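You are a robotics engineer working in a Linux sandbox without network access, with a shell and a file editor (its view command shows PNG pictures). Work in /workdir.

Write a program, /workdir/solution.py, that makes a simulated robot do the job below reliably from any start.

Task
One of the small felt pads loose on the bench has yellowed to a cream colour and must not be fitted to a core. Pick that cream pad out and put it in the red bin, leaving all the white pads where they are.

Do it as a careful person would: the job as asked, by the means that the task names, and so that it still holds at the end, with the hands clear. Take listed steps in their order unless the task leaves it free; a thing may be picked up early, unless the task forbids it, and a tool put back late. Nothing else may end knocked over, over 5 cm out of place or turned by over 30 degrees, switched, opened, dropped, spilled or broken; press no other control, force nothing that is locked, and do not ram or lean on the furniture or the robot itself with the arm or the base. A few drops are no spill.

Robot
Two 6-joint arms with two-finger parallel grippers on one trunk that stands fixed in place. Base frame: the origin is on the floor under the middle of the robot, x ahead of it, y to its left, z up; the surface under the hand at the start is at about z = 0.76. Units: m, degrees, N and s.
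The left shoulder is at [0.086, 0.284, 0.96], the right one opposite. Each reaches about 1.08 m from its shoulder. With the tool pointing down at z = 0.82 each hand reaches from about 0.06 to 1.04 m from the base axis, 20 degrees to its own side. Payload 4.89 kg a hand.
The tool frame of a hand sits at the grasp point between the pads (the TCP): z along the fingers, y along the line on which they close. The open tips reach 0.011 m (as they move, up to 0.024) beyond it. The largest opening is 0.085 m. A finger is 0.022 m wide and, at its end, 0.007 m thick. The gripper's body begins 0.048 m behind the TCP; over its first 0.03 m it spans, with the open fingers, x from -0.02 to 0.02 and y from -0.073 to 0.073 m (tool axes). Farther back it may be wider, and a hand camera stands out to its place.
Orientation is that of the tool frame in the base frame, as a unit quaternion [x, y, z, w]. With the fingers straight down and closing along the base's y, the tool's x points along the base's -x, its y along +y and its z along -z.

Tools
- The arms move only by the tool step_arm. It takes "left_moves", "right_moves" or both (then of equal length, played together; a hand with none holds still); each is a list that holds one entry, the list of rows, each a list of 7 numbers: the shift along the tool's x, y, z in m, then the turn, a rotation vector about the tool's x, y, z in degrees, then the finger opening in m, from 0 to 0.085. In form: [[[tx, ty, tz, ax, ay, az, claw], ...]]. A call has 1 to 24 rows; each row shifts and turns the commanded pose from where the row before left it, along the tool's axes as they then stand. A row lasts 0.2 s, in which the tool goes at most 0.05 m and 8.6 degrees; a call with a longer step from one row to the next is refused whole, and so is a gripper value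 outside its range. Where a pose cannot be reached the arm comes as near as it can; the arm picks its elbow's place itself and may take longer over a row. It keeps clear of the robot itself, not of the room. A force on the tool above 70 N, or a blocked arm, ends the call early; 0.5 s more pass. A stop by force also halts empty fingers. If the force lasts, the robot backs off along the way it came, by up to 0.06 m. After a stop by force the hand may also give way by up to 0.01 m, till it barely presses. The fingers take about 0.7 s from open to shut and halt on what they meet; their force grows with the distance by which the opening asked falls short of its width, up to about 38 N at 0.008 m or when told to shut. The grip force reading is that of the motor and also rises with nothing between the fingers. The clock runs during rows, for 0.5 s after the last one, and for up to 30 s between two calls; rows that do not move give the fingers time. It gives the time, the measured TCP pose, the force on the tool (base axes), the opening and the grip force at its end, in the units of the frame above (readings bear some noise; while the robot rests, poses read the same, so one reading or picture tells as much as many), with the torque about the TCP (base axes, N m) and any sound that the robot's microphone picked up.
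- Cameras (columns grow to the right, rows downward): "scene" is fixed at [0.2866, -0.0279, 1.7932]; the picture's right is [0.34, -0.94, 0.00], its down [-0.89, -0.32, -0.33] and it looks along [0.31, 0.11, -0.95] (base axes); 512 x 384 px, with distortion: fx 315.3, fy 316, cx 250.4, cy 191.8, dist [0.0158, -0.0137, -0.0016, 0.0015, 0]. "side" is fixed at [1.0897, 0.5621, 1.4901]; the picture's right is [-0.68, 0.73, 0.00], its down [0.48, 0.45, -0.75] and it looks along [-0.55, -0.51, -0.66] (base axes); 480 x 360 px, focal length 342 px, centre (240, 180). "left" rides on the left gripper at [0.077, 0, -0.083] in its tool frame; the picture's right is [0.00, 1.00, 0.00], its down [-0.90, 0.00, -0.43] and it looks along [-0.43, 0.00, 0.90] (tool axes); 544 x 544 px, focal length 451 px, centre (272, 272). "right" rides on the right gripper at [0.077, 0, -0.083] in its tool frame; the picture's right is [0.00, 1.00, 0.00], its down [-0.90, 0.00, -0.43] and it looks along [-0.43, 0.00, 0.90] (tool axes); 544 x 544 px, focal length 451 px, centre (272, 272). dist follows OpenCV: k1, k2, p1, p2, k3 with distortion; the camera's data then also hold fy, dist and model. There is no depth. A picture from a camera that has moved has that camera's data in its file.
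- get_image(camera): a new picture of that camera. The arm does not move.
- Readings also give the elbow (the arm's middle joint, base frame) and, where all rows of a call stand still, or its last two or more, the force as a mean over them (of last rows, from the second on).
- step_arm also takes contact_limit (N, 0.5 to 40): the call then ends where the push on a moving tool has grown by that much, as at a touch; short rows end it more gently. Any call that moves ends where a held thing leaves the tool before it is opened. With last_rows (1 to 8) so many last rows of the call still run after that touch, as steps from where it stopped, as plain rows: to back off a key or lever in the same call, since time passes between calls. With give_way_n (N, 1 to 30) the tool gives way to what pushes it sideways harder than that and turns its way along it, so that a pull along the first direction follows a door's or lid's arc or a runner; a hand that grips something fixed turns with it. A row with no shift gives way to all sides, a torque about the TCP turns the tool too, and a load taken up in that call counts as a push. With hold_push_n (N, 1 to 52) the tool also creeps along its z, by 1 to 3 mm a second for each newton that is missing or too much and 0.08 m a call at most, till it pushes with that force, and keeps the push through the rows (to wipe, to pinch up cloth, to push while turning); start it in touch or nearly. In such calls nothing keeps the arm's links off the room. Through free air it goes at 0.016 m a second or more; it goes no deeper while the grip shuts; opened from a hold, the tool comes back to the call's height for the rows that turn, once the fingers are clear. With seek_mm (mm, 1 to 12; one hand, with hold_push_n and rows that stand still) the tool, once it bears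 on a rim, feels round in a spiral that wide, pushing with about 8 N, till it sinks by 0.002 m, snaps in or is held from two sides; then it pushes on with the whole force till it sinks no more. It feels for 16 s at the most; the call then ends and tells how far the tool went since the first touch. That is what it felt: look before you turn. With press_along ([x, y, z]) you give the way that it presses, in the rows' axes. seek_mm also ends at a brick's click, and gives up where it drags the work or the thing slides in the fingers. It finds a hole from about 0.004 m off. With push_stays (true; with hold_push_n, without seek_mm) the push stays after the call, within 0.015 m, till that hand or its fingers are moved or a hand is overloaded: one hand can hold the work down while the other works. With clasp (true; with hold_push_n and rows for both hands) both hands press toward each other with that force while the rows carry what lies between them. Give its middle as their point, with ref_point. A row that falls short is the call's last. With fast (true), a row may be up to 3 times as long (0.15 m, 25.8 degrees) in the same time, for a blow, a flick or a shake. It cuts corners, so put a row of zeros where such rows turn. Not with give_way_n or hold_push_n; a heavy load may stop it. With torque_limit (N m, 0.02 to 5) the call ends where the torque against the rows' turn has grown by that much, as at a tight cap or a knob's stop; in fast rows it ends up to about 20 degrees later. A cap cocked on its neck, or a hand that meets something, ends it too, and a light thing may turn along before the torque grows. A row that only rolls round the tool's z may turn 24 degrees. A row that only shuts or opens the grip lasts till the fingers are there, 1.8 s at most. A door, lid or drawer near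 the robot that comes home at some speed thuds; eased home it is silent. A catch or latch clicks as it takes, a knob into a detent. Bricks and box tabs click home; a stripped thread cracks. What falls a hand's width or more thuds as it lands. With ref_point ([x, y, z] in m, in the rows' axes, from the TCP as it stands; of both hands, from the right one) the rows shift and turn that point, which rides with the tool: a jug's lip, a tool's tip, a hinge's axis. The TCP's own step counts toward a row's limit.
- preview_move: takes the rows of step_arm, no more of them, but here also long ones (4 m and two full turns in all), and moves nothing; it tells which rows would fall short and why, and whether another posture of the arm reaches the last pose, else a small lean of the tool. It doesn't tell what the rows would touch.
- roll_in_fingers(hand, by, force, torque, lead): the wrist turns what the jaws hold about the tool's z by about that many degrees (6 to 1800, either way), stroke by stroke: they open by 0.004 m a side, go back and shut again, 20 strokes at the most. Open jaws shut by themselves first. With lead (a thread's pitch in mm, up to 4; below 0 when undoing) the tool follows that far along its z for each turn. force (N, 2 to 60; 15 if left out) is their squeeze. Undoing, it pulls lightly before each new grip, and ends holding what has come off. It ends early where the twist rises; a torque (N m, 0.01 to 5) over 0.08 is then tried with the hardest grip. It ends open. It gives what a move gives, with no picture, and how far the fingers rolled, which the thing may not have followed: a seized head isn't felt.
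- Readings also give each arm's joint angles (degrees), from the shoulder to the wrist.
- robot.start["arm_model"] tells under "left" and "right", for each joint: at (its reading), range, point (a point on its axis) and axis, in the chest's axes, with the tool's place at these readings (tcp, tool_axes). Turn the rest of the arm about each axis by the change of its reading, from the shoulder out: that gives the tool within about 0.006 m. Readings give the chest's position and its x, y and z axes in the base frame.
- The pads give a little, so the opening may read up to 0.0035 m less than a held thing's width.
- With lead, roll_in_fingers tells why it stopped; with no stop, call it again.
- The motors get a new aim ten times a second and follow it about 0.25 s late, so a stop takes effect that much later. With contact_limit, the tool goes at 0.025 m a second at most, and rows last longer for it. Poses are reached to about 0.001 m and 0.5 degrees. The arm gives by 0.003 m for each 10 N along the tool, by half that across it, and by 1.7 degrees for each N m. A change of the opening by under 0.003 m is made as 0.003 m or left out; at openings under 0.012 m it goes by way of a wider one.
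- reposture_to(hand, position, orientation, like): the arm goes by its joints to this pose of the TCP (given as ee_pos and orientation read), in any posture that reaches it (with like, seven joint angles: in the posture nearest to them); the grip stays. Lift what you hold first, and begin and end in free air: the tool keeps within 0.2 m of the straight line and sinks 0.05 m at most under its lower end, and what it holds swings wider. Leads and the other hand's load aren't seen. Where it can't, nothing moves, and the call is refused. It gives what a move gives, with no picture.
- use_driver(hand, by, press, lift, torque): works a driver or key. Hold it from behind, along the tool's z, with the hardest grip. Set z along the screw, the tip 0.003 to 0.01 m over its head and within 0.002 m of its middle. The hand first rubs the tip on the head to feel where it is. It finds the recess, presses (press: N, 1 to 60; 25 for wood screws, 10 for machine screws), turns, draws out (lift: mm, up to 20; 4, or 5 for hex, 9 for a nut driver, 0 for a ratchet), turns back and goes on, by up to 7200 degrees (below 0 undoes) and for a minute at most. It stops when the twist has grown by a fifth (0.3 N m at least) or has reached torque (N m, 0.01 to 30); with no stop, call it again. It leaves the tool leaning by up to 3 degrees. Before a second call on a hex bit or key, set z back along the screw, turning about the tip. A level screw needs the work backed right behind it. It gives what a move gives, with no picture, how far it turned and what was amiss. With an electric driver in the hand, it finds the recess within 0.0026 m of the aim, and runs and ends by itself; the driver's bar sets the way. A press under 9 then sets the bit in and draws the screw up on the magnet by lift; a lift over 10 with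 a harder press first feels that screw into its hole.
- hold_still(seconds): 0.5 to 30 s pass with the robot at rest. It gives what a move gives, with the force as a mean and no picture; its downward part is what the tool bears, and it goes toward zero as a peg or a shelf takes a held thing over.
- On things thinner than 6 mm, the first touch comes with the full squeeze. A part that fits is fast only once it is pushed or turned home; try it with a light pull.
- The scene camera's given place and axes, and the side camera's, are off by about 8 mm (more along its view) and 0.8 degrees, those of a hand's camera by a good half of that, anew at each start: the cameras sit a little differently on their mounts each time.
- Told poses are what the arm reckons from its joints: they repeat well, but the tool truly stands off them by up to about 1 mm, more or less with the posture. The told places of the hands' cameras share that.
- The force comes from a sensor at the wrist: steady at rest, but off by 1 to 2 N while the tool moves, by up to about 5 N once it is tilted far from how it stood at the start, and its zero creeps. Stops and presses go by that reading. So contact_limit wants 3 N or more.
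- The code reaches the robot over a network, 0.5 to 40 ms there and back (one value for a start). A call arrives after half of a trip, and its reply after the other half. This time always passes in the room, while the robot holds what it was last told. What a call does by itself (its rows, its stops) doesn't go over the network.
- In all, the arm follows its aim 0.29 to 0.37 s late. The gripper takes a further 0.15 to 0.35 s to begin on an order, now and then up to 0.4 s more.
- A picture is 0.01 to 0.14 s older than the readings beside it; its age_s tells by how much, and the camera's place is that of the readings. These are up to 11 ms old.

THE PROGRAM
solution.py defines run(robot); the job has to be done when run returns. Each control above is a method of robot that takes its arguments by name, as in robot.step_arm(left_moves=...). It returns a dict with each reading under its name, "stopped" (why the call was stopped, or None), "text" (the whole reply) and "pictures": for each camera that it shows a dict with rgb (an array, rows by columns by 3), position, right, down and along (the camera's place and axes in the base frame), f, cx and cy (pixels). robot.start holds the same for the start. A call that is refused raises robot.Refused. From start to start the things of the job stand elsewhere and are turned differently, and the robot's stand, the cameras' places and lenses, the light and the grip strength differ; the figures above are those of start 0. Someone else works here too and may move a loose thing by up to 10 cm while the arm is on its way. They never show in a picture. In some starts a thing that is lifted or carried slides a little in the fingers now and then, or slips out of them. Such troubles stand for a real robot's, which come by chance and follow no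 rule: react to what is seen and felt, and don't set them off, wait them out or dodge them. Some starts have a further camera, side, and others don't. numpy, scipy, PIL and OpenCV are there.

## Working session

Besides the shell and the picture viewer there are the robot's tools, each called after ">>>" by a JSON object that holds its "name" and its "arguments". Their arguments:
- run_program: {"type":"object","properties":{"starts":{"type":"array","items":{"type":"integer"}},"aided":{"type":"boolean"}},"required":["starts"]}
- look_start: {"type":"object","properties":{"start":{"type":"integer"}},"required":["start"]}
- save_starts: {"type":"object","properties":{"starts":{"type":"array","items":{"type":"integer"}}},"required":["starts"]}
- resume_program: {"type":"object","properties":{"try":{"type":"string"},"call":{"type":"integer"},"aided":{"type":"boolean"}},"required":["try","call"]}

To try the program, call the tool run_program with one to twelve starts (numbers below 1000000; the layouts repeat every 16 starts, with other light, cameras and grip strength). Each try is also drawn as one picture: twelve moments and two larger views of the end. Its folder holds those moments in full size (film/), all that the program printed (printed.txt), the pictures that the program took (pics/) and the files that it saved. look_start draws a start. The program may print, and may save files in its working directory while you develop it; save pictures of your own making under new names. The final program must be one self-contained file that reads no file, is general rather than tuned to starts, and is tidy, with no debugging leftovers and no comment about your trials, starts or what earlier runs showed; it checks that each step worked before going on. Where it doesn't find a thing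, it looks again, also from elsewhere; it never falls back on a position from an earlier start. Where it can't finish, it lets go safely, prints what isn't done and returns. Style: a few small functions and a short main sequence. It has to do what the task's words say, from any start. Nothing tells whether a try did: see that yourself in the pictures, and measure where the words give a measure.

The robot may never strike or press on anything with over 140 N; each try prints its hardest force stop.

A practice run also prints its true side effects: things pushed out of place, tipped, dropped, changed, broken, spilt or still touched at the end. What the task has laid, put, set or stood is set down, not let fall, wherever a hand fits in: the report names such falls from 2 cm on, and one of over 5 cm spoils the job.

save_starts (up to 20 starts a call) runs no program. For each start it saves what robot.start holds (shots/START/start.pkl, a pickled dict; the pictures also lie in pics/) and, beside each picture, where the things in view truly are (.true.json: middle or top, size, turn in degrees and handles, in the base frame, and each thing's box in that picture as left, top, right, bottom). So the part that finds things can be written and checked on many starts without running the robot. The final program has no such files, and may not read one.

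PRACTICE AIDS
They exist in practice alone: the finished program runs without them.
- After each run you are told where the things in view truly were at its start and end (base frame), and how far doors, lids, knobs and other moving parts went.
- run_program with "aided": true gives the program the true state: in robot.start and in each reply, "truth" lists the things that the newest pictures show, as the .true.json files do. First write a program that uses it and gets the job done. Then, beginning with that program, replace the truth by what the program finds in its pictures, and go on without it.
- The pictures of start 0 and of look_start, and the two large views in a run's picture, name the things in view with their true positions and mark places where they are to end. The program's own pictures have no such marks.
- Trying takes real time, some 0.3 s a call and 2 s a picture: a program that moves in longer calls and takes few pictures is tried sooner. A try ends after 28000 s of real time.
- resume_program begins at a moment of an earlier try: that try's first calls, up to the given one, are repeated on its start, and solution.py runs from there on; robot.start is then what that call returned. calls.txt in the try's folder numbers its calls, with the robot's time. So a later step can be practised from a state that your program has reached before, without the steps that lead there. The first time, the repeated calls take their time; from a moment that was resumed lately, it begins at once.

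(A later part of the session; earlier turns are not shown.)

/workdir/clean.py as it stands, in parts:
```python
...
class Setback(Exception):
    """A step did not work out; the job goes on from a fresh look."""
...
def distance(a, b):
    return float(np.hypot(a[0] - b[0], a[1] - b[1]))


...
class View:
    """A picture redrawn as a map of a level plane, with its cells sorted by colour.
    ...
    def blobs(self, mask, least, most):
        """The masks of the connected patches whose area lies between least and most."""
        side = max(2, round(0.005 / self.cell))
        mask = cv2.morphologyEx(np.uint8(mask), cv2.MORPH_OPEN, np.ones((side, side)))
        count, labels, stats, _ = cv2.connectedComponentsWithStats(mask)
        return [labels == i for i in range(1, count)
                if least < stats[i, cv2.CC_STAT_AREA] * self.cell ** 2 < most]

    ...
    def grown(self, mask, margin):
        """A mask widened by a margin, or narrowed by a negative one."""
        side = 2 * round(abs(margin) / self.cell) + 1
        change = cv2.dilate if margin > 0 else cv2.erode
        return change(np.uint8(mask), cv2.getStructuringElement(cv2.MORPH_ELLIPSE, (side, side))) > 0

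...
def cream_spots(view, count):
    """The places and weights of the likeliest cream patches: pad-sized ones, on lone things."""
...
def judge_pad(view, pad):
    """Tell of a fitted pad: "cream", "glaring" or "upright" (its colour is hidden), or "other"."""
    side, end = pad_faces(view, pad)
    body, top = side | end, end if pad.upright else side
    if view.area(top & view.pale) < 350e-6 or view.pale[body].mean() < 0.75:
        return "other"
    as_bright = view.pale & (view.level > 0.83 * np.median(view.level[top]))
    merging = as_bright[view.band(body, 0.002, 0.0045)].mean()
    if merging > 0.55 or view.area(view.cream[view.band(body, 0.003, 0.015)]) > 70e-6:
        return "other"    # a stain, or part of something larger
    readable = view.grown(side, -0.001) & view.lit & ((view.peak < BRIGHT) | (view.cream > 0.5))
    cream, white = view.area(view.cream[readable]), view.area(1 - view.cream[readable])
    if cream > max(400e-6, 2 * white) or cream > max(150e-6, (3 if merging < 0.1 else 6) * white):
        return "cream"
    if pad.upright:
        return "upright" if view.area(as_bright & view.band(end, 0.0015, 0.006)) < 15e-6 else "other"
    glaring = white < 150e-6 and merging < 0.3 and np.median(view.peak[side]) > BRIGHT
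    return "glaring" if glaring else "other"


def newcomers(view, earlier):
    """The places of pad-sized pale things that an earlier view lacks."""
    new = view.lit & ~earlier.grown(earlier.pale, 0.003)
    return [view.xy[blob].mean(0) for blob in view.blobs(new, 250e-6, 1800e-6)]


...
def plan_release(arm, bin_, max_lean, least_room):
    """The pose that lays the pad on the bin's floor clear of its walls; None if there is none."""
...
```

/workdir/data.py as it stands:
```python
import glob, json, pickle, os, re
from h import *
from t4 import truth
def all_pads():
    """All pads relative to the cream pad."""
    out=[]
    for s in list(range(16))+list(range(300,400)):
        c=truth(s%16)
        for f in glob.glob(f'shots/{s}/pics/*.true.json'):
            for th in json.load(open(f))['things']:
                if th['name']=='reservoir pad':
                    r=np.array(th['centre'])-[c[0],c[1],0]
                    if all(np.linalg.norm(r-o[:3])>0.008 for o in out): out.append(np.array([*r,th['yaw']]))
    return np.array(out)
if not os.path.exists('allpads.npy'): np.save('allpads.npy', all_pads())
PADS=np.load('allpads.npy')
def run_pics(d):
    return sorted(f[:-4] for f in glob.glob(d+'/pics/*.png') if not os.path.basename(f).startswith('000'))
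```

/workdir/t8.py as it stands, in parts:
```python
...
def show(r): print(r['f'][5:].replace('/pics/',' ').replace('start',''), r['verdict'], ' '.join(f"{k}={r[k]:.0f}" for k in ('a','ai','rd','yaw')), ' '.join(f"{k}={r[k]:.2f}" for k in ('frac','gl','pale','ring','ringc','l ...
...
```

```bash
cd /workdir && sed -n 360,720p clean.py; echo ------; cat dbg_tail.py; echo ------; cat drop_tail.py
```

```text
    @property
    def holding(self):
        return self.opening == 0 and HELD_WIDTHS[0] < self.width < HELD_WIDTHS[1]

    def heading(self, xy):
        return np.arctan2(xy[1] - self.shoulder[1], xy[0] - self.shoulder[0])

    def reaches(self, pose):
        axis = tool_axis(pose)
        wrist = pose[:3] - WRIST_TO_TCP * axis - self.shoulder
        radius = np.hypot(*wrist[:2])
        lean = np.arctan2(axis[:2] @ wrist[:2] / radius, -axis[2])
        out = np.sqrt(max(radius ** 2 - WRIST_OFFSET ** 2, 0))
        return np.hypot(out - WRIST_LINK * np.cos(lean), wrist[2] - WRIST_LINK * np.sin(lean)) < MAX_STRETCH

    def aim(self, point, back=0.0, yaw=None, max_lean=40):
        """The most upright pose in reach that points at point from back metres off, or None."""
        heading = self.heading(point)
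        for lean in np.radians(range(0, max_lean + 1, 2)):
            pose = np.array([*point, heading if yaw is None else yaw, *turned([lean, 0], heading)])
            pose = shifted(pose, -back * tool_axis(pose))
            if self.reaches(pose):
                return pose
        return None

    def play(self, rows, **options):
        """Run rows; tell whether they all ran."""
        for first in range(0, len(rows), 24):
            moves = [np.array(rows[first:first + 24], float).tolist()]
            self.reading = self.robot.step_arm(**{self.name + "_moves": moves}, **options)
            if self.reading["stopped"]:
                return False
        return True

    def rows_to(self, goal, step):
        start = self.pose
        turn = abs(goal[3] - start[3]) + np.linalg.norm(goal[4:] - start[4:])
        count = 1 + int(max(np.linalg.norm(goal[:3] - start[:3]) / step, turn / np.radians(8)))
        poses = np.linspace(start, goal, count + 1)
        rows = []
        for here, there in zip(poses, [*poses[1:], goal]):
            into_tool = rotation(here).inv()
            rows.append([*into_tool.apply(there[:3] - here[:3]),
                         *(into_tool * rotation(there)).as_rotvec(degrees=True), self.opening])
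        return rows

    def move(self, goal):
        """Go straight to a pose through free air."""
        if not self.play(self.rows_to(goal, 0.035)):
            raise Setback(self.reading["stopped"])
        if np.linalg.norm(self.pose[:3] - goal[:3]) > 0.012:
            raise Setback(f"the {self.name} hand fell short of its goal")

    def creep(self, goal):
        """Go slowly to a pose, stopping at a touch; tell how far above it the hand ends."""
        self.play(self.rows_to(goal, 0.004), contact_limit=TOUCH_N)
        return self.pose[2] - goal[2]

    def above(self, pose):
        """The pose at travelling height over a lower one."""
        if pose[2] > TRAVEL_Z - 0.01:
            return pose
        upright = self.aim([*pose[:2], TRAVEL_Z], yaw=pose[3])
        same_lean = shifted(pose, [0, 0, TRAVEL_Z - pose[2]])
        return same_lean if upright is None or self.reaches(same_lean) else upright

    def rise(self):
        if self.pose[2] < TRAVEL_Z - 0.01:
            self.move(self.above(self.pose))

    def travel(self, goal):
        """Go to a pose, or as far as over it, without sinking below travelling height."""
        if goal is None:
            raise Setback(f"a place lies beyond the {self.name} hand's reach")
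        self.rise()
        self.move(self.above(goal))

    def park(self):
        """Wait beside the trunk, clear of the other arm and of the fixed cameras' view."""
        home = np.array([*self.shoulder + [0.34, 0.13 * np.sign(self.shoulder[1]), 0.12], 0, 0, 0])
        if np.linalg.norm(self.pose[:3] - home[:3]) > 0.02:
            self.travel(home)

    def set_fingers(self, opening):
        self.opening = opening
        for _ in range(3):
            before = self.width
            self.play([[0, 0, 0, 0, 0, 0, opening]])
            if abs(self.width - opening) < 0.003 or (opening == 0 and abs(self.width - before) < 0.002):
                return
        raise Setback(f"the {self.name} fingers did not follow")

    def picture(self):
        return take_picture(self.robot, self.name)


def take_picture(robot, camera):
    return robot.get_image(camera=camera)["pictures"][camera]


# ---------------------------------------------------------------- planning

def plan_grasp(arm, sighting, bin_, blocked):
    """The pose and opening that grip the pad with the most room for the fingers.

    Flat faces are preferred, since the pad may roll between fingers on its rounded edges.
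    Closing directions in blocked have run into something before.
    """
    pad, view = sighting.pad, sighting.view
    own = view.grown(view.covered(np.vstack(pad_ends(pad))), 0.003)
    room = view.room(view.bench | own | (view.level < 40))
    heading, foot_z = arm.heading(pad.centre), pad.centre[2] - pad_height(pad.upright) / 2
    plans = []
    for quarter, gap, slide in product(range(4), (0.01, 0.007, 0.005, 0.003), (0, -0.005, 0.005)):
        twist = (pad.yaw + quarter * np.pi / 2 - heading + np.pi) % (2 * np.pi) - np.pi
        yaw, on_edges = heading + twist, quarter % 2
        pose = arm.aim(pad.centre + [*turned([slide, 0], yaw), 0], 0.02, yaw, max_lean=30)
        if pose is None or abs(twist) > np.radians(125):
            continue
        opening = 2 * gap + (PAD_WIDTH if on_edges else pad_height(not pad.upright))
        pose = lowered_to(pose, opening, foot_z + 0.0025)
        tips = finger_tips(pose, opening)
        cells = (tips[:, 1::-1] - view.origin[::-1]).T / view.cell
        margin = min(gap, ndimage.map_coordinates(room, cells, order=1, mode="nearest").min(),
                     bin_clearance(bin_, pose, opening))
        drawbacks = (0.003 * on_edges + 0.1 * abs(slide) + 0.0005 * abs(yaw - sighting.yaw)
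                     + max(0, tips[:, 2].max() - foot_z - 0.011)
                     + 0.005 * sum(abs(np.cos(yaw - other)) > 0.9 for other in blocked))
        plans.append((margin - drawbacks, pose, opening))
    if not plans:
        raise Setback("the cream pad lies out of reach")
    return max(plans, key=lambda plan: plan[0])[1:]


def plan_release(arm, bin_, max_lean, least_room):
    """The pose that lays the pad on the bin's floor clear of its walls; None if there is none."""
    heading = arm.heading(bin_.xy)
    plans = []
    for offset in lattice([-0.03, -0.015, 0, 0.015, 0.03], [-0.04, -0.02, 0, 0.02, 0.04]):
        aimed = arm.aim([*bin_.xy + turned(offset, bin_.yaw), BIN_FLOOR_Z], 0.03, max_lean=max_lean)
        for twist in np.radians(range(-105, 106, 15)) if aimed is not None else ():
            pose = np.array([*aimed[:3], heading + twist, *aimed[4:]])
            pose = lowered_to(pose, RELEASE_OPENING, BIN_FLOOR_Z + 0.001)
            room = bin_clearance(bin_, pose, RELEASE_OPENING)
            if room > least_room:
                drawbacks = (0.05 * np.hypot(*offset) + 0.01 * np.hypot(*pose[4:])
                             + 0.001 * abs(pose[3] - arm.pose[3]))
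                plans.append((min(room, 0.012) - drawbacks, pose))
    return max(plans, key=lambda plan: plan[0])[1] if plans else None


def free_place(view, near, arms, needed):
    """The bare spot of the bench nearest to near that these arms reach upright, or None."""
    free = view.room(view.bench) > needed
    for arm in arms:
        free &= np.linalg.norm(view.xy - arm.shoulder[:2], axis=2) < 0.85
    places = view.xy[free]
    return places[np.linalg.norm(places - near[:2], axis=1).argmin()] if len(places) else None


def camera_error(first, second):
    """How far the second sighting is off, told from one made with the hand turned otherwise."""
    apart = complex(*(second.pad.centre - first.pad.centre)[:2])
    error = apart / (1 - np.exp(1j * (first.yaw - second.yaw)))
    return np.array([error.real, error.imag, 0])


# ---------------------------------------------------------------- the job

class Job:
    """The steps of the job, and what has been seen so far."""

    def __init__(self, robot):
        self.robot = robot
        self.arms = [Arm(robot, "left"), Arm(robot, "right")]
        self.bin = None
        self.heap = np.array(BENCH_MIDDLE)    # the middle of the loose pads
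        self.overviews = []                   # the bench in the fixed cameras
        self.first_overviews = []
        self.new_places = []                  # where pads have appeared since those
        self.last_place = None                # where the cream pad was last seen or held
        self.lifted = False
        self.blocked = []                     # closing directions that have run into something

    def carrier(self):
        return next((arm for arm in self.arms if arm.holding), None)

    def arm_for(self, xy):
        """Of the arms that reach xy at ease, the one nearer the bin; the other gets out of its way."""
        easy = [arm for arm in self.arms if arm.aim([*xy[:2], PAD_Z], 0.02, max_lean=8) is not None]
        goal = self.bin.xy if easy and self.bin else xy
        chosen = min(easy or self.arms, key=lambda arm: distance(arm.shoulder, goal))
        for arm in self.arms:
            if arm is not chosen:
                arm.park()
        return chosen

    def sweep(self, near):
        """Look over the bench with the hand cameras, nearest places first."""
        places = lattice([0.48, 0.68, 0.88], [-0.5, -0.25, 0, 0.25, 0.5])
        for place in sorted(places, key=lambda xy: distance(xy, near)):
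            yield self.arm_for(place), place

    def look_wide(self, arm, xy):
        arm.travel(arm.aim([*xy[:2], PAD_Z], WIDE_LOOK))
        return arm.picture()

    def survey(self):
        """With both arms out of the way, find the pads and the bin in the fixed cameras."""
        for arm in self.arms:
            arm.park()
        cameras = sorted(set(self.robot.start["pictures"]) - {"left", "right"})
        self.overviews, heaps, bins = [], [], []
        for picture in (take_picture(self.robot, camera) for camera in cameras):
            pads = white_pads(View(picture, BENCH_MIDDLE, BENCH_HALF, 0.0025))
            self.overviews.append(View(picture, BENCH_MIDDLE, BENCH_HALF, 0.0025, pads[1] if pads else 0))
            heaps += [pads[0]] if pads else []
            bins.append(fit_bin(View(picture, BENCH_MIDDLE, BENCH_HALF, 0.004, z=BIN_RIM_Z)))
        self.first_overviews = self.first_overviews or self.overviews
        self.new_places = sum(map(newcomers, self.overviews, self.first_overviews), [])
        self.heap = heaps[0] if heaps else self.heap
        self.bin = next(filter(None, bins), None) or self.search_bin()

    def search_bin(self):
        for arm, place in self.sweep(self.bin.xy if self.bin else BENCH_MIDDLE):
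            found = fit_bin(View(self.look_wide(arm, place), place, 0.35, 0.003, z=BIN_RIM_Z))
            if found:
                return found
        raise Setback("no red bin is to be seen")

    def learn_white(self, arm):
        """Measure the tint of the white pads in a hand's camera."""
        for offset in ([0, 0], [0, -0.1], [0, 0.1], [-0.1, 0], [0.1, 0]):
            if arm.white is None:
                place = self.heap + offset
                pads = white_pads(View(self.look_wide(arm, place), place, 0.3, 0.0015))
                arm.white = pads[1] if pads else None
        if arm.white is None:
            raise Setback("too few white pads are in view to judge colours by")

    def sight(self, arm, xy, yaw, back=CLOSE_LOOK, search=False):
        """Look closely at the pad at xy, or with search at the likeliest one around it."""
        pose = arm.aim([*xy[:2], PAD_Z], back, yaw)
        arm.travel(pose)
        if pose[2] < arm.pose[2] - 0.02 and bin_clearance(self.bin, pose, FULL_OPENING) > 0.01:
            arm.creep(pose)
        picture = arm.picture()
        spots = cream_spots(View(picture, xy, 0.07, 0.001, arm.white), 1) if search else []
        xy = spots[0][0] if spots else xy[:2]
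        view = View(picture, xy, 0.065, 0.0007, arm.white)
        pad = fit_pad(view, xy)
        return Sighting(pad, judge_pad(view, pad), view, yaw)

    def identify(self, arm, xy):
        """Sight the likeliest pad around xy; if it glares, put it in the hand's shadow."""
        sighting = self.sight(arm, xy, arm.heading(xy), search=True)
        for twist in np.radians([0, -35, 35]):
            if sighting.verdict == "glaring":
                sighting = self.sight(arm, sighting.pad.centre, arm.heading(xy) + twist, SHADED_LOOK)
        return sighting

    def likely_places(self):
        """Where the cream pad may be: in the overviews, near its last place, then anywhere."""
        def spots_around(arm, place):
            self.learn_white(arm)
            view = View(self.look_wide(arm, place), place, 0.3, 0.002, arm.white)
            return [xy for xy, _ in cream_spots(view, 3)]

        near = self.heap if self.last_place is None else self.last_place
        hints = [spot for view in self.overviews for spot in cream_spots(view, 6)]
        hints.sort(key=lambda spot: -spot[1] / (1 + (distance(spot[0], near) / 0.15) ** 2))
        yield from sorted(self.new_places, key=lambda xy: distance(xy, near))[:3]
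        yield from (xy for xy, _ in hints[:2])
        if self.last_place is not None:
            yield self.last_place
            yield from spots_around(self.arm_for(near), near)
        yield from (xy for xy, _ in hints[2:5])
        for arm, place in self.sweep(near):
            yield from spots_around(arm, place)

    def is_cream(self, sighting):
        """By its colour or, where that is hidden, as the one that has been lifted and put elsewhere."""
        is_new = self.lifted and any(distance(sighting.pad.centre, xy) < 0.03 for xy in self.new_places)
        return sighting.verdict == "cream" or (is_new and sighting.verdict != "other")

    def find_pad(self):
        """The arm that has the cream pad in close view, and its sighting."""
        tried = []
        for xy in self.likely_places():
            if (is_over(self.bin, xy) or any(distance(xy, other) < 0.025 for other in tried)
                    or all(arm.aim([*xy[:2], PAD_Z], 0.02, max_lean=30) is None for arm in self.arms)):
                continue
            tried.append(xy)
            arm = self.arm_for(xy)
            self.learn_white(arm)
            sighting = self.identify(arm, xy)
            if self.is_cream(sighting):
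                self.last_place = sighting.pad.centre
                return arm, sighting
        raise Setback("no cream pad is to be seen")

    def sight_again(self, arm, earlier, yaw):
        sighting = self.sight(arm, earlier.pad.centre, yaw)
        if sighting.verdict == "other" or distance(sighting.pad.centre, earlier.pad.centre) > 0.018:
            raise Setback("the cream pad is no longer seen where it was")
        return sighting

    def pick(self, arm, first):
        """Grip and lift the pad, having seen it from two sides to cancel the camera's error."""
        yaw = plan_grasp(arm, first, self.bin, self.blocked)[0][3]
        if abs(yaw - first.yaw) < np.radians(50):
            first = self.sight_again(arm, first, yaw - np.copysign(np.radians(60), yaw - first.yaw))
        second = self.sight_again(arm, first, yaw)
        grasp, opening = plan_grasp(arm, second, self.bin, self.blocked)
        error = camera_error(first, second)
        if np.linalg.norm(error) > 0.011:
            raise Setback("two looks at the cream pad disagree")
        grasp = shifted(grasp, -error)
        if abs(grasp[3] - yaw) > np.radians(20):
            arm.travel(grasp)
        arm.set_fingers(opening)
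        arm.move(shifted(grasp, -0.05 * tool_axis(grasp)))
        if arm.creep(grasp) > 0.004:
            self.blocked.append(grasp[3])
            raise Setback("the fingers met something on their way down")
        arm.set_fingers(0)
        if not arm.holding:
            arm.set_fingers(opening)
            raise Setback("the fingers did not close on one pad")
        self.lifted, self.blocked = True, []
        arm.rise()

    def look_into_bin(self, arm):
        """Find the bin anew from straight above it; gives that view."""
        height = 0.19
        for _ in range(4):
            arm.travel(arm.aim([*self.bin.xy, BENCH_Z], height, max_lean=46))
            view = View(arm.picture(), self.bin.xy, 0.25, 0.002, z=BIN_RIM_Z)
            found, expected = fit_bin(view), self.bin
            self.bin = found or expected
            if found and distance(found.xy, expected.xy) < 0.035:
                return view
            height = 0.19 if found else 0.3
        raise Setback("the bin is not where it was")

    def lay_down(self, arm, pose):
        """Lower the pad till it touches down, let go and lift the hand clear."""
        arm.travel(pose)
        arm.move(shifted(pose, [0, 0, TRAVEL_Z - pose[2] - 0.015]))
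        short = arm.creep(pose)
        if not arm.holding:
            raise Setback("the pad slipped out of the fingers")
        if short > 0.018:
            raise Setback("the hand met something on its way down")
        self.last_place = arm.pose[:2]
        arm.set_fingers(RELEASE_OPENING)
        arm.rise()
        arm.set_fingers(FULL_OPENING)

    def release_pose(self, arm):
        """Where an arm lets go in the bin; None if that is better left to the other arm."""
------


# ---- debug harness
def _wrap(owner, name, fmt):
    f = getattr(owner, name) if not isinstance(owner, dict) else owner[name]
    def g(*a, **k):
        r = f(*a, **k)
        print(fmt(r, *a))
        return r
    if isinstance(owner, dict): owner[name] = g
    else: setattr(owner, name, g)
_r = lambda v, n=3: np.round(v, n).tolist()
_wrap(globals(), 'judge_pad', lambda r, v, p: f"{r} {_r(p.centre)} y{np.degrees(p.yaw):.0f}{' U' if p.upright else ''} a{v.area(v.cream[pad_faces(v, p)[0]])*1e6:.0f}")
_wrap(Arm, 'creep', lambda r, a, g: f"creep {a.name} {_r(g[:3])} short {r:.3f} y{np.degrees(g[3]):.0f} w{a.width:.3f}{' touch' if a.reading['stopped'] else ''}")
------

_play, _run = Arm.play, run
_state = {}
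def play(self, rows, **options):
    if self.holding and _state["left"] is not None and len(rows) > 1 and not options:
        if _state["left"] < len(rows):
            n, _state["left"] = _state["left"], None
            if n: _play(self, rows[:n])
            print("DROP at", _r(self.pose[:3]))
            _play(self, [[0] * 6 + [0.04]]); _play(self, [[0] * 6 + [0.0]])
            self.reading = dict(self.reading, stopped="the held thing left the tool")
            return False
        _state["left"] -= len(rows)
    return _play(self, rows, **options)
Arm.play = play
def run(robot):
    rng = np.random.default_rng(int(np.sum(robot.start["pictures"]["scene"]["rgb"], dtype=np.int64)))
    _state["left"] = int(rng.integers(3, 22))
    _run(robot)
```

```bash
cd /workdir && sed -n 715,800p clean.py; echo -----; cat t12.py; echo -----; cat t8.py; echo ----; cat t11.py; ls; ls runs 2>/dev/null | head -50
```

```text
        arm.set_fingers(RELEASE_OPENING)
        arm.rise()
        arm.set_fingers(FULL_OPENING)

    def release_pose(self, arm):
        """Where an arm lets go in the bin; None if that is better left to the other arm."""
        if arm is not min(self.arms, key=lambda other: distance(other.shoulder, self.bin.xy)):
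            return plan_release(arm, self.bin, max_lean=10, least_room=0.007)
        return plan_release(arm, self.bin, max_lean=26, least_room=-np.inf)

    def put_in_bin(self, arm):
        """Lay the held pad in the bin; False if this arm cannot get into it."""
        if self.release_pose(arm) is None:
            return False
        self.look_into_bin(arm)
        pose = self.release_pose(arm)
        if pose is not None:
            self.lay_down(arm, pose)
        return pose is not None

    def put_on_bench(self, arm):
        """Lay the held pad on a bare part of the bench that both arms reach."""
        wishes = (free_place(view, self.heap, self.arms, needed)
                  for needed in (0.09, 0.06, 0.04) for view in self.overviews)
        for wish in (xy for xy in wishes if xy is not None):
            arm.travel(arm.aim([*wish, BENCH_Z], 0.19))
            place = free_place(View(arm.picture(), wish, 0.12, 0.002), wish, self.arms, 0.04)
            if place is not None:
                return self.lay_down(arm, lowered_to(arm.aim([*place, BENCH_Z]), RELEASE_OPENING,
                                                     BENCH_Z + 0.001))
        raise Setback("the bench has no bare place for the pad")

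    def pad_is_in_bin(self, arm):
        view = self.look_into_bin(arm)
        floor = view.covered(bin_corners(self.bin, BIN_RIM_HALF - 0.005, BIN_RIM_Z))
        return bool(view.blobs(view.pale & floor & (view.level > 80), 80e-6, 1200e-6))

    def attempt(self):
        """Take the job as far as it goes from how things stand; tell whether it is done."""
        self.survey()
        arm = self.carrier()
        if arm is None:
            lost_near_bin = self.last_place is not None and distance(self.last_place, self.bin.xy) < 0.2
            if lost_near_bin and self.pad_is_in_bin(self.arm_for(self.bin.xy)):
                return True
            arm, sighting = self.find_pad()
            self.pick(arm, sighting)
        if self.put_in_bin(arm):
            return self.pad_is_in_bin(arm)
        self.put_on_bench(arm)
        return False

    def recover(self):
        """Lift the hands clear, note where a carried pad was, and open empty fingers."""
        for arm in self.arms:
            if arm.opening == 0:
                self.last_place = arm.pose[:2]
                arm.set_fingers(0)
            arm.rise()
            if not arm.holding and arm.width < FULL_OPENING - 0.003:
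                arm.set_fingers(FULL_OPENING)

    def finish(self):
        """Lay down whatever is still held and draw both hands back."""
        if self.carrier():
            self.put_on_bench(self.carrier())
        for arm in self.arms:
            arm.park()


def run(robot):
    job = Job(robot)

    def tried(step):
        try:
            return step()
        except (Setback, robot.Refused) as setback:
            print(f"Setback: {setback}")
            if step != job.recover:
                tried(job.recover)
            return False

    done = any(tried(job.attempt) for _ in range(ATTEMPTS))
    tried(job.finish)
    print("The cream pad is in the red bin." if done else "Not done: the cream pad is not in the red bin.")
-----
from data import *
import clean as S, sys
from multiprocessing import Pool
import t7
def feats(view,pad):
    ft=t7.feats(view,pad)
    side,end=S.pad_faces(view,pad); body=side|end
    if ft is None:
        if not end.any() or not side.any(): return None
        ft=dict(a=0,ai=0,rd=0,frac=0,gl=0,pale=view.pale[body].mean(),ring=0,ringc=0,lv=0,raised=0,up=pad.upright,yaw=np.degrees(pad.yaw)%180,x=pad.centre[0],y=pad.centre[1])
    ft['spill']=view.area(view.cream[view.grown(body,0.015)&~view.grown(body,0.003)])*1e6
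    if pad.upright:
        top=np.median(view.level[end])
        ft['over']=view.area((view.level>0.85*top)&view.pale&view.grown(body,0.004)&~view.grown(end,0.0015))/view.area(end)
        ft['fill']=(view.level[end]>0.85*top).mean()
    return ft
def one(d):
    s=int(d.split('start')[1]); t=truth(s%16); out=[]
    for cam in ('left','right'):
        fs=[f for f in run_pics(d) if f.endswith(cam)]
        white=None
        for f in fs[:40]:
            p=load(f)
            if white is None:
                r=S.white_pads(S.View(p,t[:2]+[-0.13,-0.09],0.3,0.0015)); white=r[1] if r else None
                continue
            if p['position'][2]>1.0: continue
            axis=p['position']+p['along']*(0.769-p['position'][2])/p['along'][2]
            wide=S.View(p,axis,0.11,0.001,white)
            cands=[xy for xy,a in S.cream_spots(wide,2)]
            cands+=[q[:2]+t[:2] for q in PADS if S.distance(q[:2]+t[:2],axis)<(0.13 if q[2]>0.773 else 0.05)]
            if s==400 and S.distance(axis,(0.651,-0.035))<0.1: cands.append(np.array((0.651,-0.035)))
            done=[]
            for xy in cands:
                if any(S.distance(xy,o)<0.015 for o in done): continue
                done.append(xy)
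                v=S.View(p,xy,0.065,0.0007,white); pad=S.fit_pad(v,xy); ft=feats(v,pad)
                if ft is None: continue
                dist=[S.distance(pad.centre,q[:2]+t[:2]) for q in PADS]; q=PADS[np.argmin(dist)]
                ft['label']='cream' if S.distance(pad.centre,t)<0.016 else ('standing' if q[2]>0.773 else 'white') if min(dist)<0.018 else 'other'
                if s==400 and S.distance(pad.centre,(0.651,-0.035))<0.015: ft['label']='standing'
                ft['terr']=min(dist); ft['f']=f; ft['verdict']=S.judge_pad(v,pad); ft['off']=S.distance(xy,axis); out.append(ft)
    return out
if __name__=='__main__':
    with Pool(2) as P: R=sum(P.map(one,sorted(glob.glob('runs/013_*')+glob.glob('runs/014_start40[02]')+glob.glob('runs/006_*'))),[])
    pickle.dump(R,open('feats.pkl','wb')); print(len(R))
-----
import pickle
R=pickle.load(open('feats.pkl','rb'))
def show(r): print(r['f'][5:].replace('/pics/',' ').replace('start',''), r['verdict'], ' '.join(f"{k}={r[k]:.0f}" for k in ('a','ai','rd','yaw')), ' '.join(f"{k}={r[k]:.2f}" for k in ('frac','gl','pale','ring','ringc','lv','raised','x','y')), 'U' if r['up'] else '')
if __name__=='__main__':
    C=[r for r in R if r['label']=='cream']; N=[r for r in R if r['label']!='cream']
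    print(len(C),len(N))
    print('weak cream'); [show(r) for r in sorted(C,key=lambda r:r['a'])[:16]]
    print('max ring',max(r['ring'] for r in C), max(r['ringc'] for r in C), 'minfrac', min(r['frac'] for r in C))
    print('strong negatives'); [show(r) for r in sorted(N,key=lambda r:-r['a'])[:24]]
----
from data import *
import clean as S, types
st=pickle.load(open('shots/367/start.pkl','rb'))
robot=types.SimpleNamespace(start=st)
arms=[S.Arm(robot,'left'),S.Arm(robot,'right')]
for n in ['004_scene','005_side']:
    p=load('runs/014_start367/pics/'+n)
    b=S.fit_bin(S.View(p,S.BENCH_MIDDLE,S.BENCH_HALF,0.004,z=S.BIN_RIM_Z)); print(n,b)
def best(arm,bin_,max_lean,lift=0.001,tw=105):
    heading=arm.heading(bin_.xy); out=(-1,None)
    for offset in S.lattice([-0.03,-0.015,0,0.015,0.03],[-0.04,-0.02,0,0.02,0.04]):
        pose=arm.aim([*bin_.xy+S.turned(offset,bin_.yaw),S.BIN_FLOOR_Z],0.03,max_lean=max_lean)
        for twist in np.radians(range(-tw,tw+1,15)) if pose is not None else ():
            q=S.lowered_to(np.array([*pose[:3],heading+twist,*pose[4:]]),S.RELEASE_OPENING,S.BIN_FLOOR_Z+lift)
            c=S.bin_clearance(bin_,q,S.RELEASE_OPENING)
            if c>out[0]: out=(c,round(np.degrees(twist)),round(np.degrees(np.hypot(*q[4:]))))
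    return (round(out[0]*1000),*out[1:])
for xy in [(0.954,-0.164),(0.974,-0.164),(0.954,-0.07),(0.97,-0.06),(0.96,-0.3)]:
  for yaw in (-87,-142,0):
    b=S.Bin(np.array(xy),np.radians(yaw))
    print(xy,yaw,[best(arms[1],b,m) for m in (10,16,24)],'lift',best(arms[1],b,24,0.008),'tw',best(arms[1],b,24,0.001,135))
allpads.npy
c.py
clean.py
clean_v1.py
collect_tail.py
crop222.png
crop_000_scene.png
crop_000_side.png
crop_004_scene.png
crop_005_side.png
data.py
dbg222.png
dbg_tail.py
drop_tail.py
ev.py
ev2.py
ev3.py
feats.pkl
h.py
m.py
neg.png
pics
runs
s318.png
s367.png
scat.png
sheet.png
shots
solution.py
start0
sum.py
t1.py
t10.py
t11.py
t12.py
t2.py
t3.py
t4.py
t5.py
t6.py
t7.py
t8.py
t9.py
y.py
y2.py
z.py
002_start0
002_start11
003_start1
003_start10
003_start13
003_start15
003_start2
003_start22
003_start24
003_start3
003_start4
003_start5
003_start7
003_start9
005_start1
005_start10
005_start15
005_start3
005_start7
005_start9
006_start208
006_start210
006_start212
006_start213
006_start214
006_start216
006_start219
006_start220
006_start221
006_start222
006_start237
006_start246
012_start312
012_start318
012_start325
012_start336
012_start367
012_start398
013_start303
013_start312
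013_start318
013_start324
013_start325
013_start336
013_start342
013_start350
013_start367
013_start372
013_start378
013_start398
```

```bash
cd /workdir && cat t7.py && python -c "
from t8 import *
import collections
print(collections.Counter((r['label'],r['verdict']) for r in R))
print('false'); [show(r) for r in R if r['label']!='cream' and r['verdict']=='cream']
print('cream with largest ring'); [show(r) for r in sorted([r for r in R if r['label']=='cream'],key=lambda r:-r['ring'])[:12]]
print('cream lowest frac'); [show(r) for r in sorted([r for r in R if r['label']=='cream' and r['verdict']=='cream'],key=lambda r:r['frac'])[:12]]
print('neg strongest'); [show(r) for r in sorted([r for r in R if r['label']!='cream'],key=lambda r:-r['a'])[:14]]
"
```

```text
from data import *
import clean as S, sys
from multiprocessing import Pool
def feats(view,pad):
    side,end=S.pad_faces(view,pad); body=side|end
    if view.area(side)<300e-6: return None
    ring=view.grown(body,0.0045)&~view.grown(body,0.002)
    top=np.median(view.level[side])
    inner=view.grown(side,-0.001)
    rd=inner&view.lit&((view.peak<S.BRIGHT)|(view.cream>0.5))
    return dict(a=view.area(view.cream[side])*1e6, ai=view.area(view.cream[inner])*1e6, rd=view.area(rd)*1e6, frac=view.cream[rd].mean() if rd.any() else 0,
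      gl=(view.peak[side]>S.BRIGHT).mean(), pale=view.pale[body].mean(), ring=(view.pale&(view.level>0.8*top))[ring].mean(), ringc=view.cream[ring].mean(),
      lv=(view.level*view.cream)[side].sum()/max(view.cream[side].sum(),1e-6)/view.level[side].max(),
      raised=pad.centre[2]-0.76-S.pad_height(pad.upright)/2, up=pad.upright, yaw=np.degrees(pad.yaw)%180, x=pad.centre[0], y=pad.centre[1])
def one(d):
    s=int(d.split('start')[1]); t=truth(s%16); out=[]
    for cam in ('left','right'):
        fs=[f for f in run_pics(d) if f.endswith(cam)]
        white=None
        for f in fs[:(12 if '013' in d else 4)]:
            p=load(f)
            if white is None:
                r=S.white_pads(S.View(p,t[:2]+[-0.13,-0.09],0.3,0.0015)); white=r[1] if r else None
                continue
            if p['position'][2]>1.03 or ('013' not in d and S.distance(p['position'],t)>0.3): continue
            axis=p['position']+p['along']*(0.769-p['position'][2])/p['along'][2]
            wide=S.View(p,axis,0.11,0.001,white)
            cands=[xy for xy,a in S.cream_spots(wide,3)]
            cands+=[q[:2]+t[:2] for q in PADS if S.distance(q[:2]+t[:2],axis)<0.05]
            done=[]
            for xy in cands:
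                if any(S.distance(xy,o)<0.015 for o in done): continue
                done.append(xy)
                v=S.View(p,xy,0.065,0.0007,white); pad=S.fit_pad(v,xy); ft=feats(v,pad)
                if ft is None: continue
                dist=[S.distance(pad.centre,q[:2]+t[:2]) for q in PADS]
                ft['err']=(ft['yaw']-61+90)%180-90; ft['white']=white; ft['label']='cream' if S.distance(pad.centre,t)<0.016 else 'white' if min(dist)<0.018 else 'other'
                ft['f']=f; ft['verdict']=S.judge_pad(v,pad); ft['off']=S.distance(xy,axis); out.append(ft)
    return out
if __name__=='__main__':
    with Pool(2) as P: R=sum(P.map(one,sorted(glob.glob('runs/01[23]_*')+glob.glob('runs/00[56]_*'))),[])
    pickle.dump(R,open('feats.pkl','wb'))
    print(len(R))
Counter({('cream', 'cream'): 141, ('other', 'other'): 120, ('white', 'other'): 105, ('white', 'glaring'): 54, ('cream', 'glaring'): 17, ('other', 'glaring'): 17, ('standing', 'upright'): 14, ('other', 'cream'): 5})
false
014_400 051_right cream a=572 ai=562 rd=707 yaw=90 frac=0.76 gl=0.80 pale=1.00 ring=0.47 ringc=0.05 lv=0.98 raised=0.00 x=0.72 y=-0.50 
014_402 044_right cream a=250 ai=228 rd=244 yaw=163 frac=0.93 gl=0.79 pale=0.93 ring=0.16 ringc=0.01 lv=0.89 raised=0.00 x=0.67 y=-0.08 
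014_402 059_right cream a=336 ai=315 rd=324 yaw=161 frac=0.97 gl=0.76 pale=0.93 ring=0.16 ringc=0.02 lv=0.89 raised=0.00 x=0.67 y=-0.08 
014_402 076_right cream a=197 ai=173 rd=191 yaw=163 frac=0.90 gl=0.81 pale=0.93 ring=0.16 ringc=0.01 lv=0.88 raised=0.00 x=0.67 y=-0.08 
014_402 134_right cream a=230 ai=218 rd=225 yaw=73 frac=0.97 gl=0.79 pale=0.93 ring=0.04 ringc=0.00 lv=0.89 raised=0.00 x=0.67 y=-0.08 
cream with largest ring
006_208 010_left cream a=992 ai=939 rd=940 yaw=61 frac=1.00 gl=0.00 pale=1.00 ring=0.00 ringc=0.00 lv=0.87 raised=0.00 x=0.91 y=0.25 
006_208 012_left cream a=1021 ai=983 rd=991 yaw=60 frac=0.99 gl=0.00 pale=1.00 ring=0.00 ringc=0.00 lv=0.89 raised=0.00 x=0.91 y=0.25 
006_210 010_left cream a=921 ai=897 rd=909 yaw=63 frac=0.99 gl=0.00 pale=0.96 ring=0.00 ringc=0.00 lv=0.90 raised=0.00 x=0.91 y=0.20 
006_210 013_left cream a=925 ai=914 rd=940 yaw=63 frac=0.97 gl=0.00 pale=0.97 ring=0.00 ringc=0.00 lv=0.92 raised=0.00 x=0.91 y=0.19 
006_212 010_left cream a=922 ai=901 rd=917 yaw=61 frac=0.98 gl=0.00 pale=0.97 ring=0.00 ringc=0.00 lv=0.88 raised=0.00 x=0.91 y=0.20 
006_212 013_left cream a=921 ai=912 rd=943 yaw=60 frac=0.97 gl=0.00 pale=0.98 ring=0.00 ringc=0.00 lv=0.90 raised=0.00 x=0.91 y=0.20 
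006_213 010_left cream a=916 ai=905 rd=926 yaw=61 frac=0.98 gl=0.00 pale=0.97 ring=0.00 ringc=0.00 lv=0.88 raised=0.00 x=0.91 y=0.25 
006_213 012_left cream a=912 ai=901 rd=939 yaw=62 frac=0.96 gl=0.00 pale=0.97 ring=0.00 ringc=0.00 lv=0.90 raised=0.00 x=0.91 y=0.25 
006_214 010_left cream a=910 ai=893 rd=915 yaw=63 frac=0.98 gl=0.00 pale=0.96 ring=0.00 ringc=0.00 lv=0.91 raised=0.00 x=0.91 y=0.24 
006_214 012_left cream a=900 ai=896 rd=930 yaw=61 frac=0.96 gl=0.00 pale=0.96 ring=0.00 ringc=0.00 lv=0.91 raised=0.00 x=0.91 y=0.24 
006_216 010_left cream a=905 ai=894 rd=911 yaw=62 frac=0.98 gl=0.00 pale=0.98 ring=0.00 ringc=0.00 lv=0.89 raised=0.00 x=0.90 y=0.19 
006_216 013_left cream a=909 ai=905 rd=946 yaw=62 frac=0.96 gl=0.00 pale=0.98 ring=0.00 ringc=0.00 lv=0.91 raised=0.00 x=0.91 y=0.19 
cream lowest frac
013_350 047_right cream a=719 ai=706 rd=983 yaw=62 frac=0.72 gl=0.00 pale=1.00 ring=0.00 ringc=0.00 lv=0.91 raised=0.00 x=0.87 y=0.20 
013_367 012_left cream a=203 ai=203 rd=242 yaw=61 frac=0.79 gl=0.83 pale=0.96 ring=0.00 ringc=0.00 lv=0.89 raised=0.00 x=0.97 y=0.25 
013_367 018_left cream a=169 ai=169 rd=198 yaw=59 frac=0.84 gl=0.80 pale=0.96 ring=0.00 ringc=0.00 lv=0.83 raised=0.00 x=0.96 y=0.26 
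013_312 024_left cream a=752 ai=729 rd=786 yaw=62 frac=0.84 gl=0.51 pale=0.99 ring=0.00 ringc=0.00 lv=0.91 raised=0.00 x=0.92 y=0.20 
013_367 048_right cream a=771 ai=770 rd=864 yaw=59 frac=0.87 gl=0.56 pale=0.95 ring=0.00 ringc=0.00 lv=0.92 raised=0.00 x=0.96 y=0.25 
006_221 012_left cream a=850 ai=841 rd=945 yaw=63 frac=0.89 gl=0.00 pale=0.94 ring=0.00 ringc=0.00 lv=0.93 raised=0.00 x=0.85 y=0.19 
006_219 010_left cream a=854 ai=824 rd=880 yaw=62 frac=0.91 gl=0.82 pale=1.00 ring=0.00 ringc=0.00 lv=0.93 raised=0.00 x=0.96 y=0.21 
013_342 036_left cream a=636 ai=616 rd=629 yaw=60 frac=0.92 gl=0.80 pale=0.98 ring=0.00 ringc=0.00 lv=0.93 raised=0.00 x=0.91 y=0.24 
013_342 036_left cream a=633 ai=615 rd=627 yaw=60 frac=0.92 gl=0.80 pale=0.98 ring=0.00 ringc=0.00 lv=0.93 raised=0.00 x=0.91 y=0.24 
013_303 012_left cream a=925 ai=897 rd=963 yaw=60 frac=0.93 gl=0.00 pale=1.00 ring=0.00 ringc=0.00 lv=0.88 raised=0.00 x=0.96 y=0.24 
013_350 036_left cream a=272 ai=262 rd=277 yaw=60 frac=0.94 gl=0.84 pale=0.99 ring=0.00 ringc=0.00 lv=0.88 raised=0.00 x=0.87 y=0.19 
013_324 018_left cream a=906 ai=906 rd=964 yaw=59 frac=0.94 gl=0.00 pale=0.92 ring=0.00 ringc=0.00 lv=0.90 raised=0.00 x=0.91 y=0.20 
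neg strongest
013_378 039_left other a=1736 ai=1685 rd=1892 yaw=42 frac=0.89 gl=0.00 pale=0.83 ring=0.51 ringc=0.43 lv=0.83 raised=0.04 x=1.08 y=0.68 
013_303 038_left other a=1711 ai=1658 rd=1798 yaw=36 frac=0.92 gl=0.08 pale=0.89 ring=0.55 ringc=0.32 lv=0.73 raised=0.04 x=1.07 y=0.69 
013_378 039_left other a=1702 ai=1649 rd=1855 yaw=36 frac=0.89 gl=0.06 pale=0.91 ring=0.59 ringc=0.36 lv=0.70 raised=0.04 x=1.08 y=0.66 
013_325 038_left other a=1593 ai=1536 rd=1694 yaw=64 frac=0.91 gl=0.00 pale=0.85 ring=0.48 ringc=0.33 lv=0.82 raised=0.04 x=1.03 y=0.74 
013_312 039_left other a=1539 ai=1483 rd=1608 yaw=66 frac=0.92 gl=0.01 pale=0.83 ring=0.48 ringc=0.33 lv=0.83 raised=0.04 x=1.03 y=0.69 
013_372 037_left other a=1533 ai=1480 rd=1631 yaw=63 frac=0.91 gl=0.00 pale=0.85 ring=0.48 ringc=0.33 lv=0.82 raised=0.04 x=1.03 y=0.69 
013_324 038_left other a=1530 ai=1480 rd=1631 yaw=63 frac=0.91 gl=0.00 pale=0.83 ring=0.48 ringc=0.32 lv=0.81 raised=0.04 x=1.03 y=0.69 
013_350 038_left other a=1501 ai=1445 rd=1556 yaw=70 frac=0.93 gl=0.00 pale=0.87 ring=0.49 ringc=0.32 lv=0.84 raised=0.04 x=0.99 y=0.69 
013_398 038_left other a=1441 ai=1388 rd=1417 yaw=67 frac=0.97 gl=0.89 pale=0.87 ring=0.50 ringc=0.31 lv=0.94 raised=0.04 x=0.99 y=0.68 
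013_318 039_left other a=1436 ai=1377 rd=1472 yaw=71 frac=0.94 gl=0.00 pale=0.88 ring=0.49 ringc=0.33 lv=0.83 raised=0.03 x=1.00 y=0.70 
013_342 039_left other a=1423 ai=1370 rd=1475 yaw=67 frac=0.93 gl=0.00 pale=0.87 ring=0.50 ringc=0.34 lv=0.82 raised=0.03 x=1.04 y=0.75 
013_303 038_left other a=1416 ai=1366 rd=1470 yaw=63 frac=0.93 gl=0.02 pale=0.85 ring=0.50 ringc=0.32 lv=0.80 raised=0.02 x=1.09 y=0.75 
013_350 038_left other a=1386 ai=1339 rd=1471 yaw=164 frac=0.91 gl=0.00 pale=0.92 ring=0.46 ringc=0.25 lv=0.82 raised=0.04 x=0.99 y=0.64 
013_318 039_left other a=1371 ai=1323 rd=1474 yaw=167 frac=0.90 gl=0.00 pale=0.92 ring=0.44 ringc=0.23 lv=0.83 raised=0.04 x=0.99 y=0.65 
```

View /workdir/runs/014_start400/pics/051_right.png

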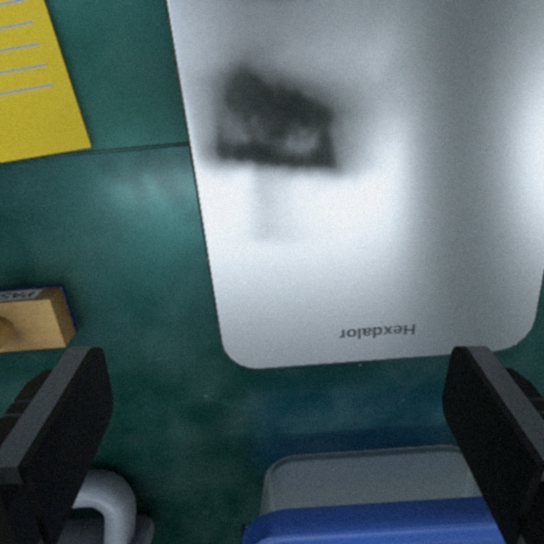

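```bash
cd /workdir && cp clean.py clean_v2.py && python - <<'E'
s=open('clean.py').read()
def rep(a,b):
    global s
    assert s.count(a)==1,a
    s=s.replace(a,b)
rep('''    if merging > 0.55 or view''','''    if merging > 0.45 or view''')
rep('''    if cream > max(400e-6, 2 * white) or cream > max(150e-6, (3 if merging < 0.1 else 6) * white):
        return "cream"
''','''    purity = 6 if merging > 0.1 else 3 if cream < 400e-6 else 2
    if cream > max(150e-6, purity * white):
        return "cream"
''')
rep('''def newcomers(view, earlier):
    """The places of pad-sized pale things that an earlier view lacks."""
    new = view.lit & ~earlier.grown(earlier.pale, 0.003)
    return [view.xy[blob].mean(0) for blob in view.blobs(new, 250e-6, 1800e-6)]
''','''def pad_sized(view, mask):
    """The places of the pad-sized patches of a mask."""
    return [view.xy[blob].mean(0) for blob in view.blobs(mask, 250e-6, 1800e-6)]


def newcomers(view, earlier):
    """The places of pad-sized pale things that an earlier view lacks."""
    return pad_sized(view, view.lit & ~earlier.grown(earlier.pale, 0.003))


def likeliest_pad(view, xy):
    """The place of the creamiest patch in view, else that of the pad nearest to xy."""
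    places = [place for place, _ in cream_spots(view, 1)] or pad_sized(view, view.lit)
    return min(places, key=lambda place: distance(place, xy), default=xy)
''')
rep('''        spots = cream_spots(View(picture, xy, 0.07, 0.001, arm.white), 1) if search else []
        xy = spots[0][0] if spots else xy[:2]
''','''        xy = likeliest_pad(View(picture, xy, 0.07, 0.001, arm.white), xy[:2]) if search else xy[:2]
''')
rep('''distance(sighting.pad.centre, xy) < 0.03 for xy in self.new_places''','''distance(sighting.pad.centre, xy) < 0.04 for xy in self.new_places''')
rep('''        return plan_release(arm, self.bin, max_lean=26, least_room=-np.inf)
''','''        pose = plan_release(arm, self.bin, max_lean=26, least_room=-np.inf)
        if pose is None:
            raise Setback("the bin stands out of reach")
        return pose
''')
open('clean.py','w').write(s)
E
python t12.py && python -c "
from t8 import *
import collections
print(collections.Counter((r['label'],r['verdict']) for r in R))
print('false'); [show(r) for r in R if r['label']!='cream' and r['verdict']=='cream']
"; cat clean.py dbg_tail.py drop_tail.py > solution.py
```

```text
473
Counter({('cream', 'cream'): 141, ('other', 'other'): 121, ('white', 'other'): 105, ('white', 'glaring'): 54, ('cream', 'glaring'): 17, ('other', 'glaring'): 17, ('standing', 'upright'): 14, ('other', 'cream'): 4})
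false
014_402 044_right cream a=250 ai=228 rd=244 yaw=163 frac=0.93 gl=0.79 pale=0.93 ring=0.16 ringc=0.01 lv=0.89 raised=0.00 x=0.67 y=-0.08 
014_402 059_right cream a=336 ai=315 rd=324 yaw=161 frac=0.97 gl=0.76 pale=0.93 ring=0.16 ringc=0.02 lv=0.89 raised=0.00 x=0.67 y=-0.08 
014_402 076_right cream a=197 ai=173 rd=191 yaw=163 frac=0.90 gl=0.81 pale=0.93 ring=0.16 ringc=0.01 lv=0.88 raised=0.00 x=0.67 y=-0.08 
014_402 134_right cream a=230 ai=218 rd=225 yaw=73 frac=0.97 gl=0.79 pale=0.93 ring=0.04 ringc=0.00 lv=0.89 raised=0.00 x=0.67 y=-0.08 
```

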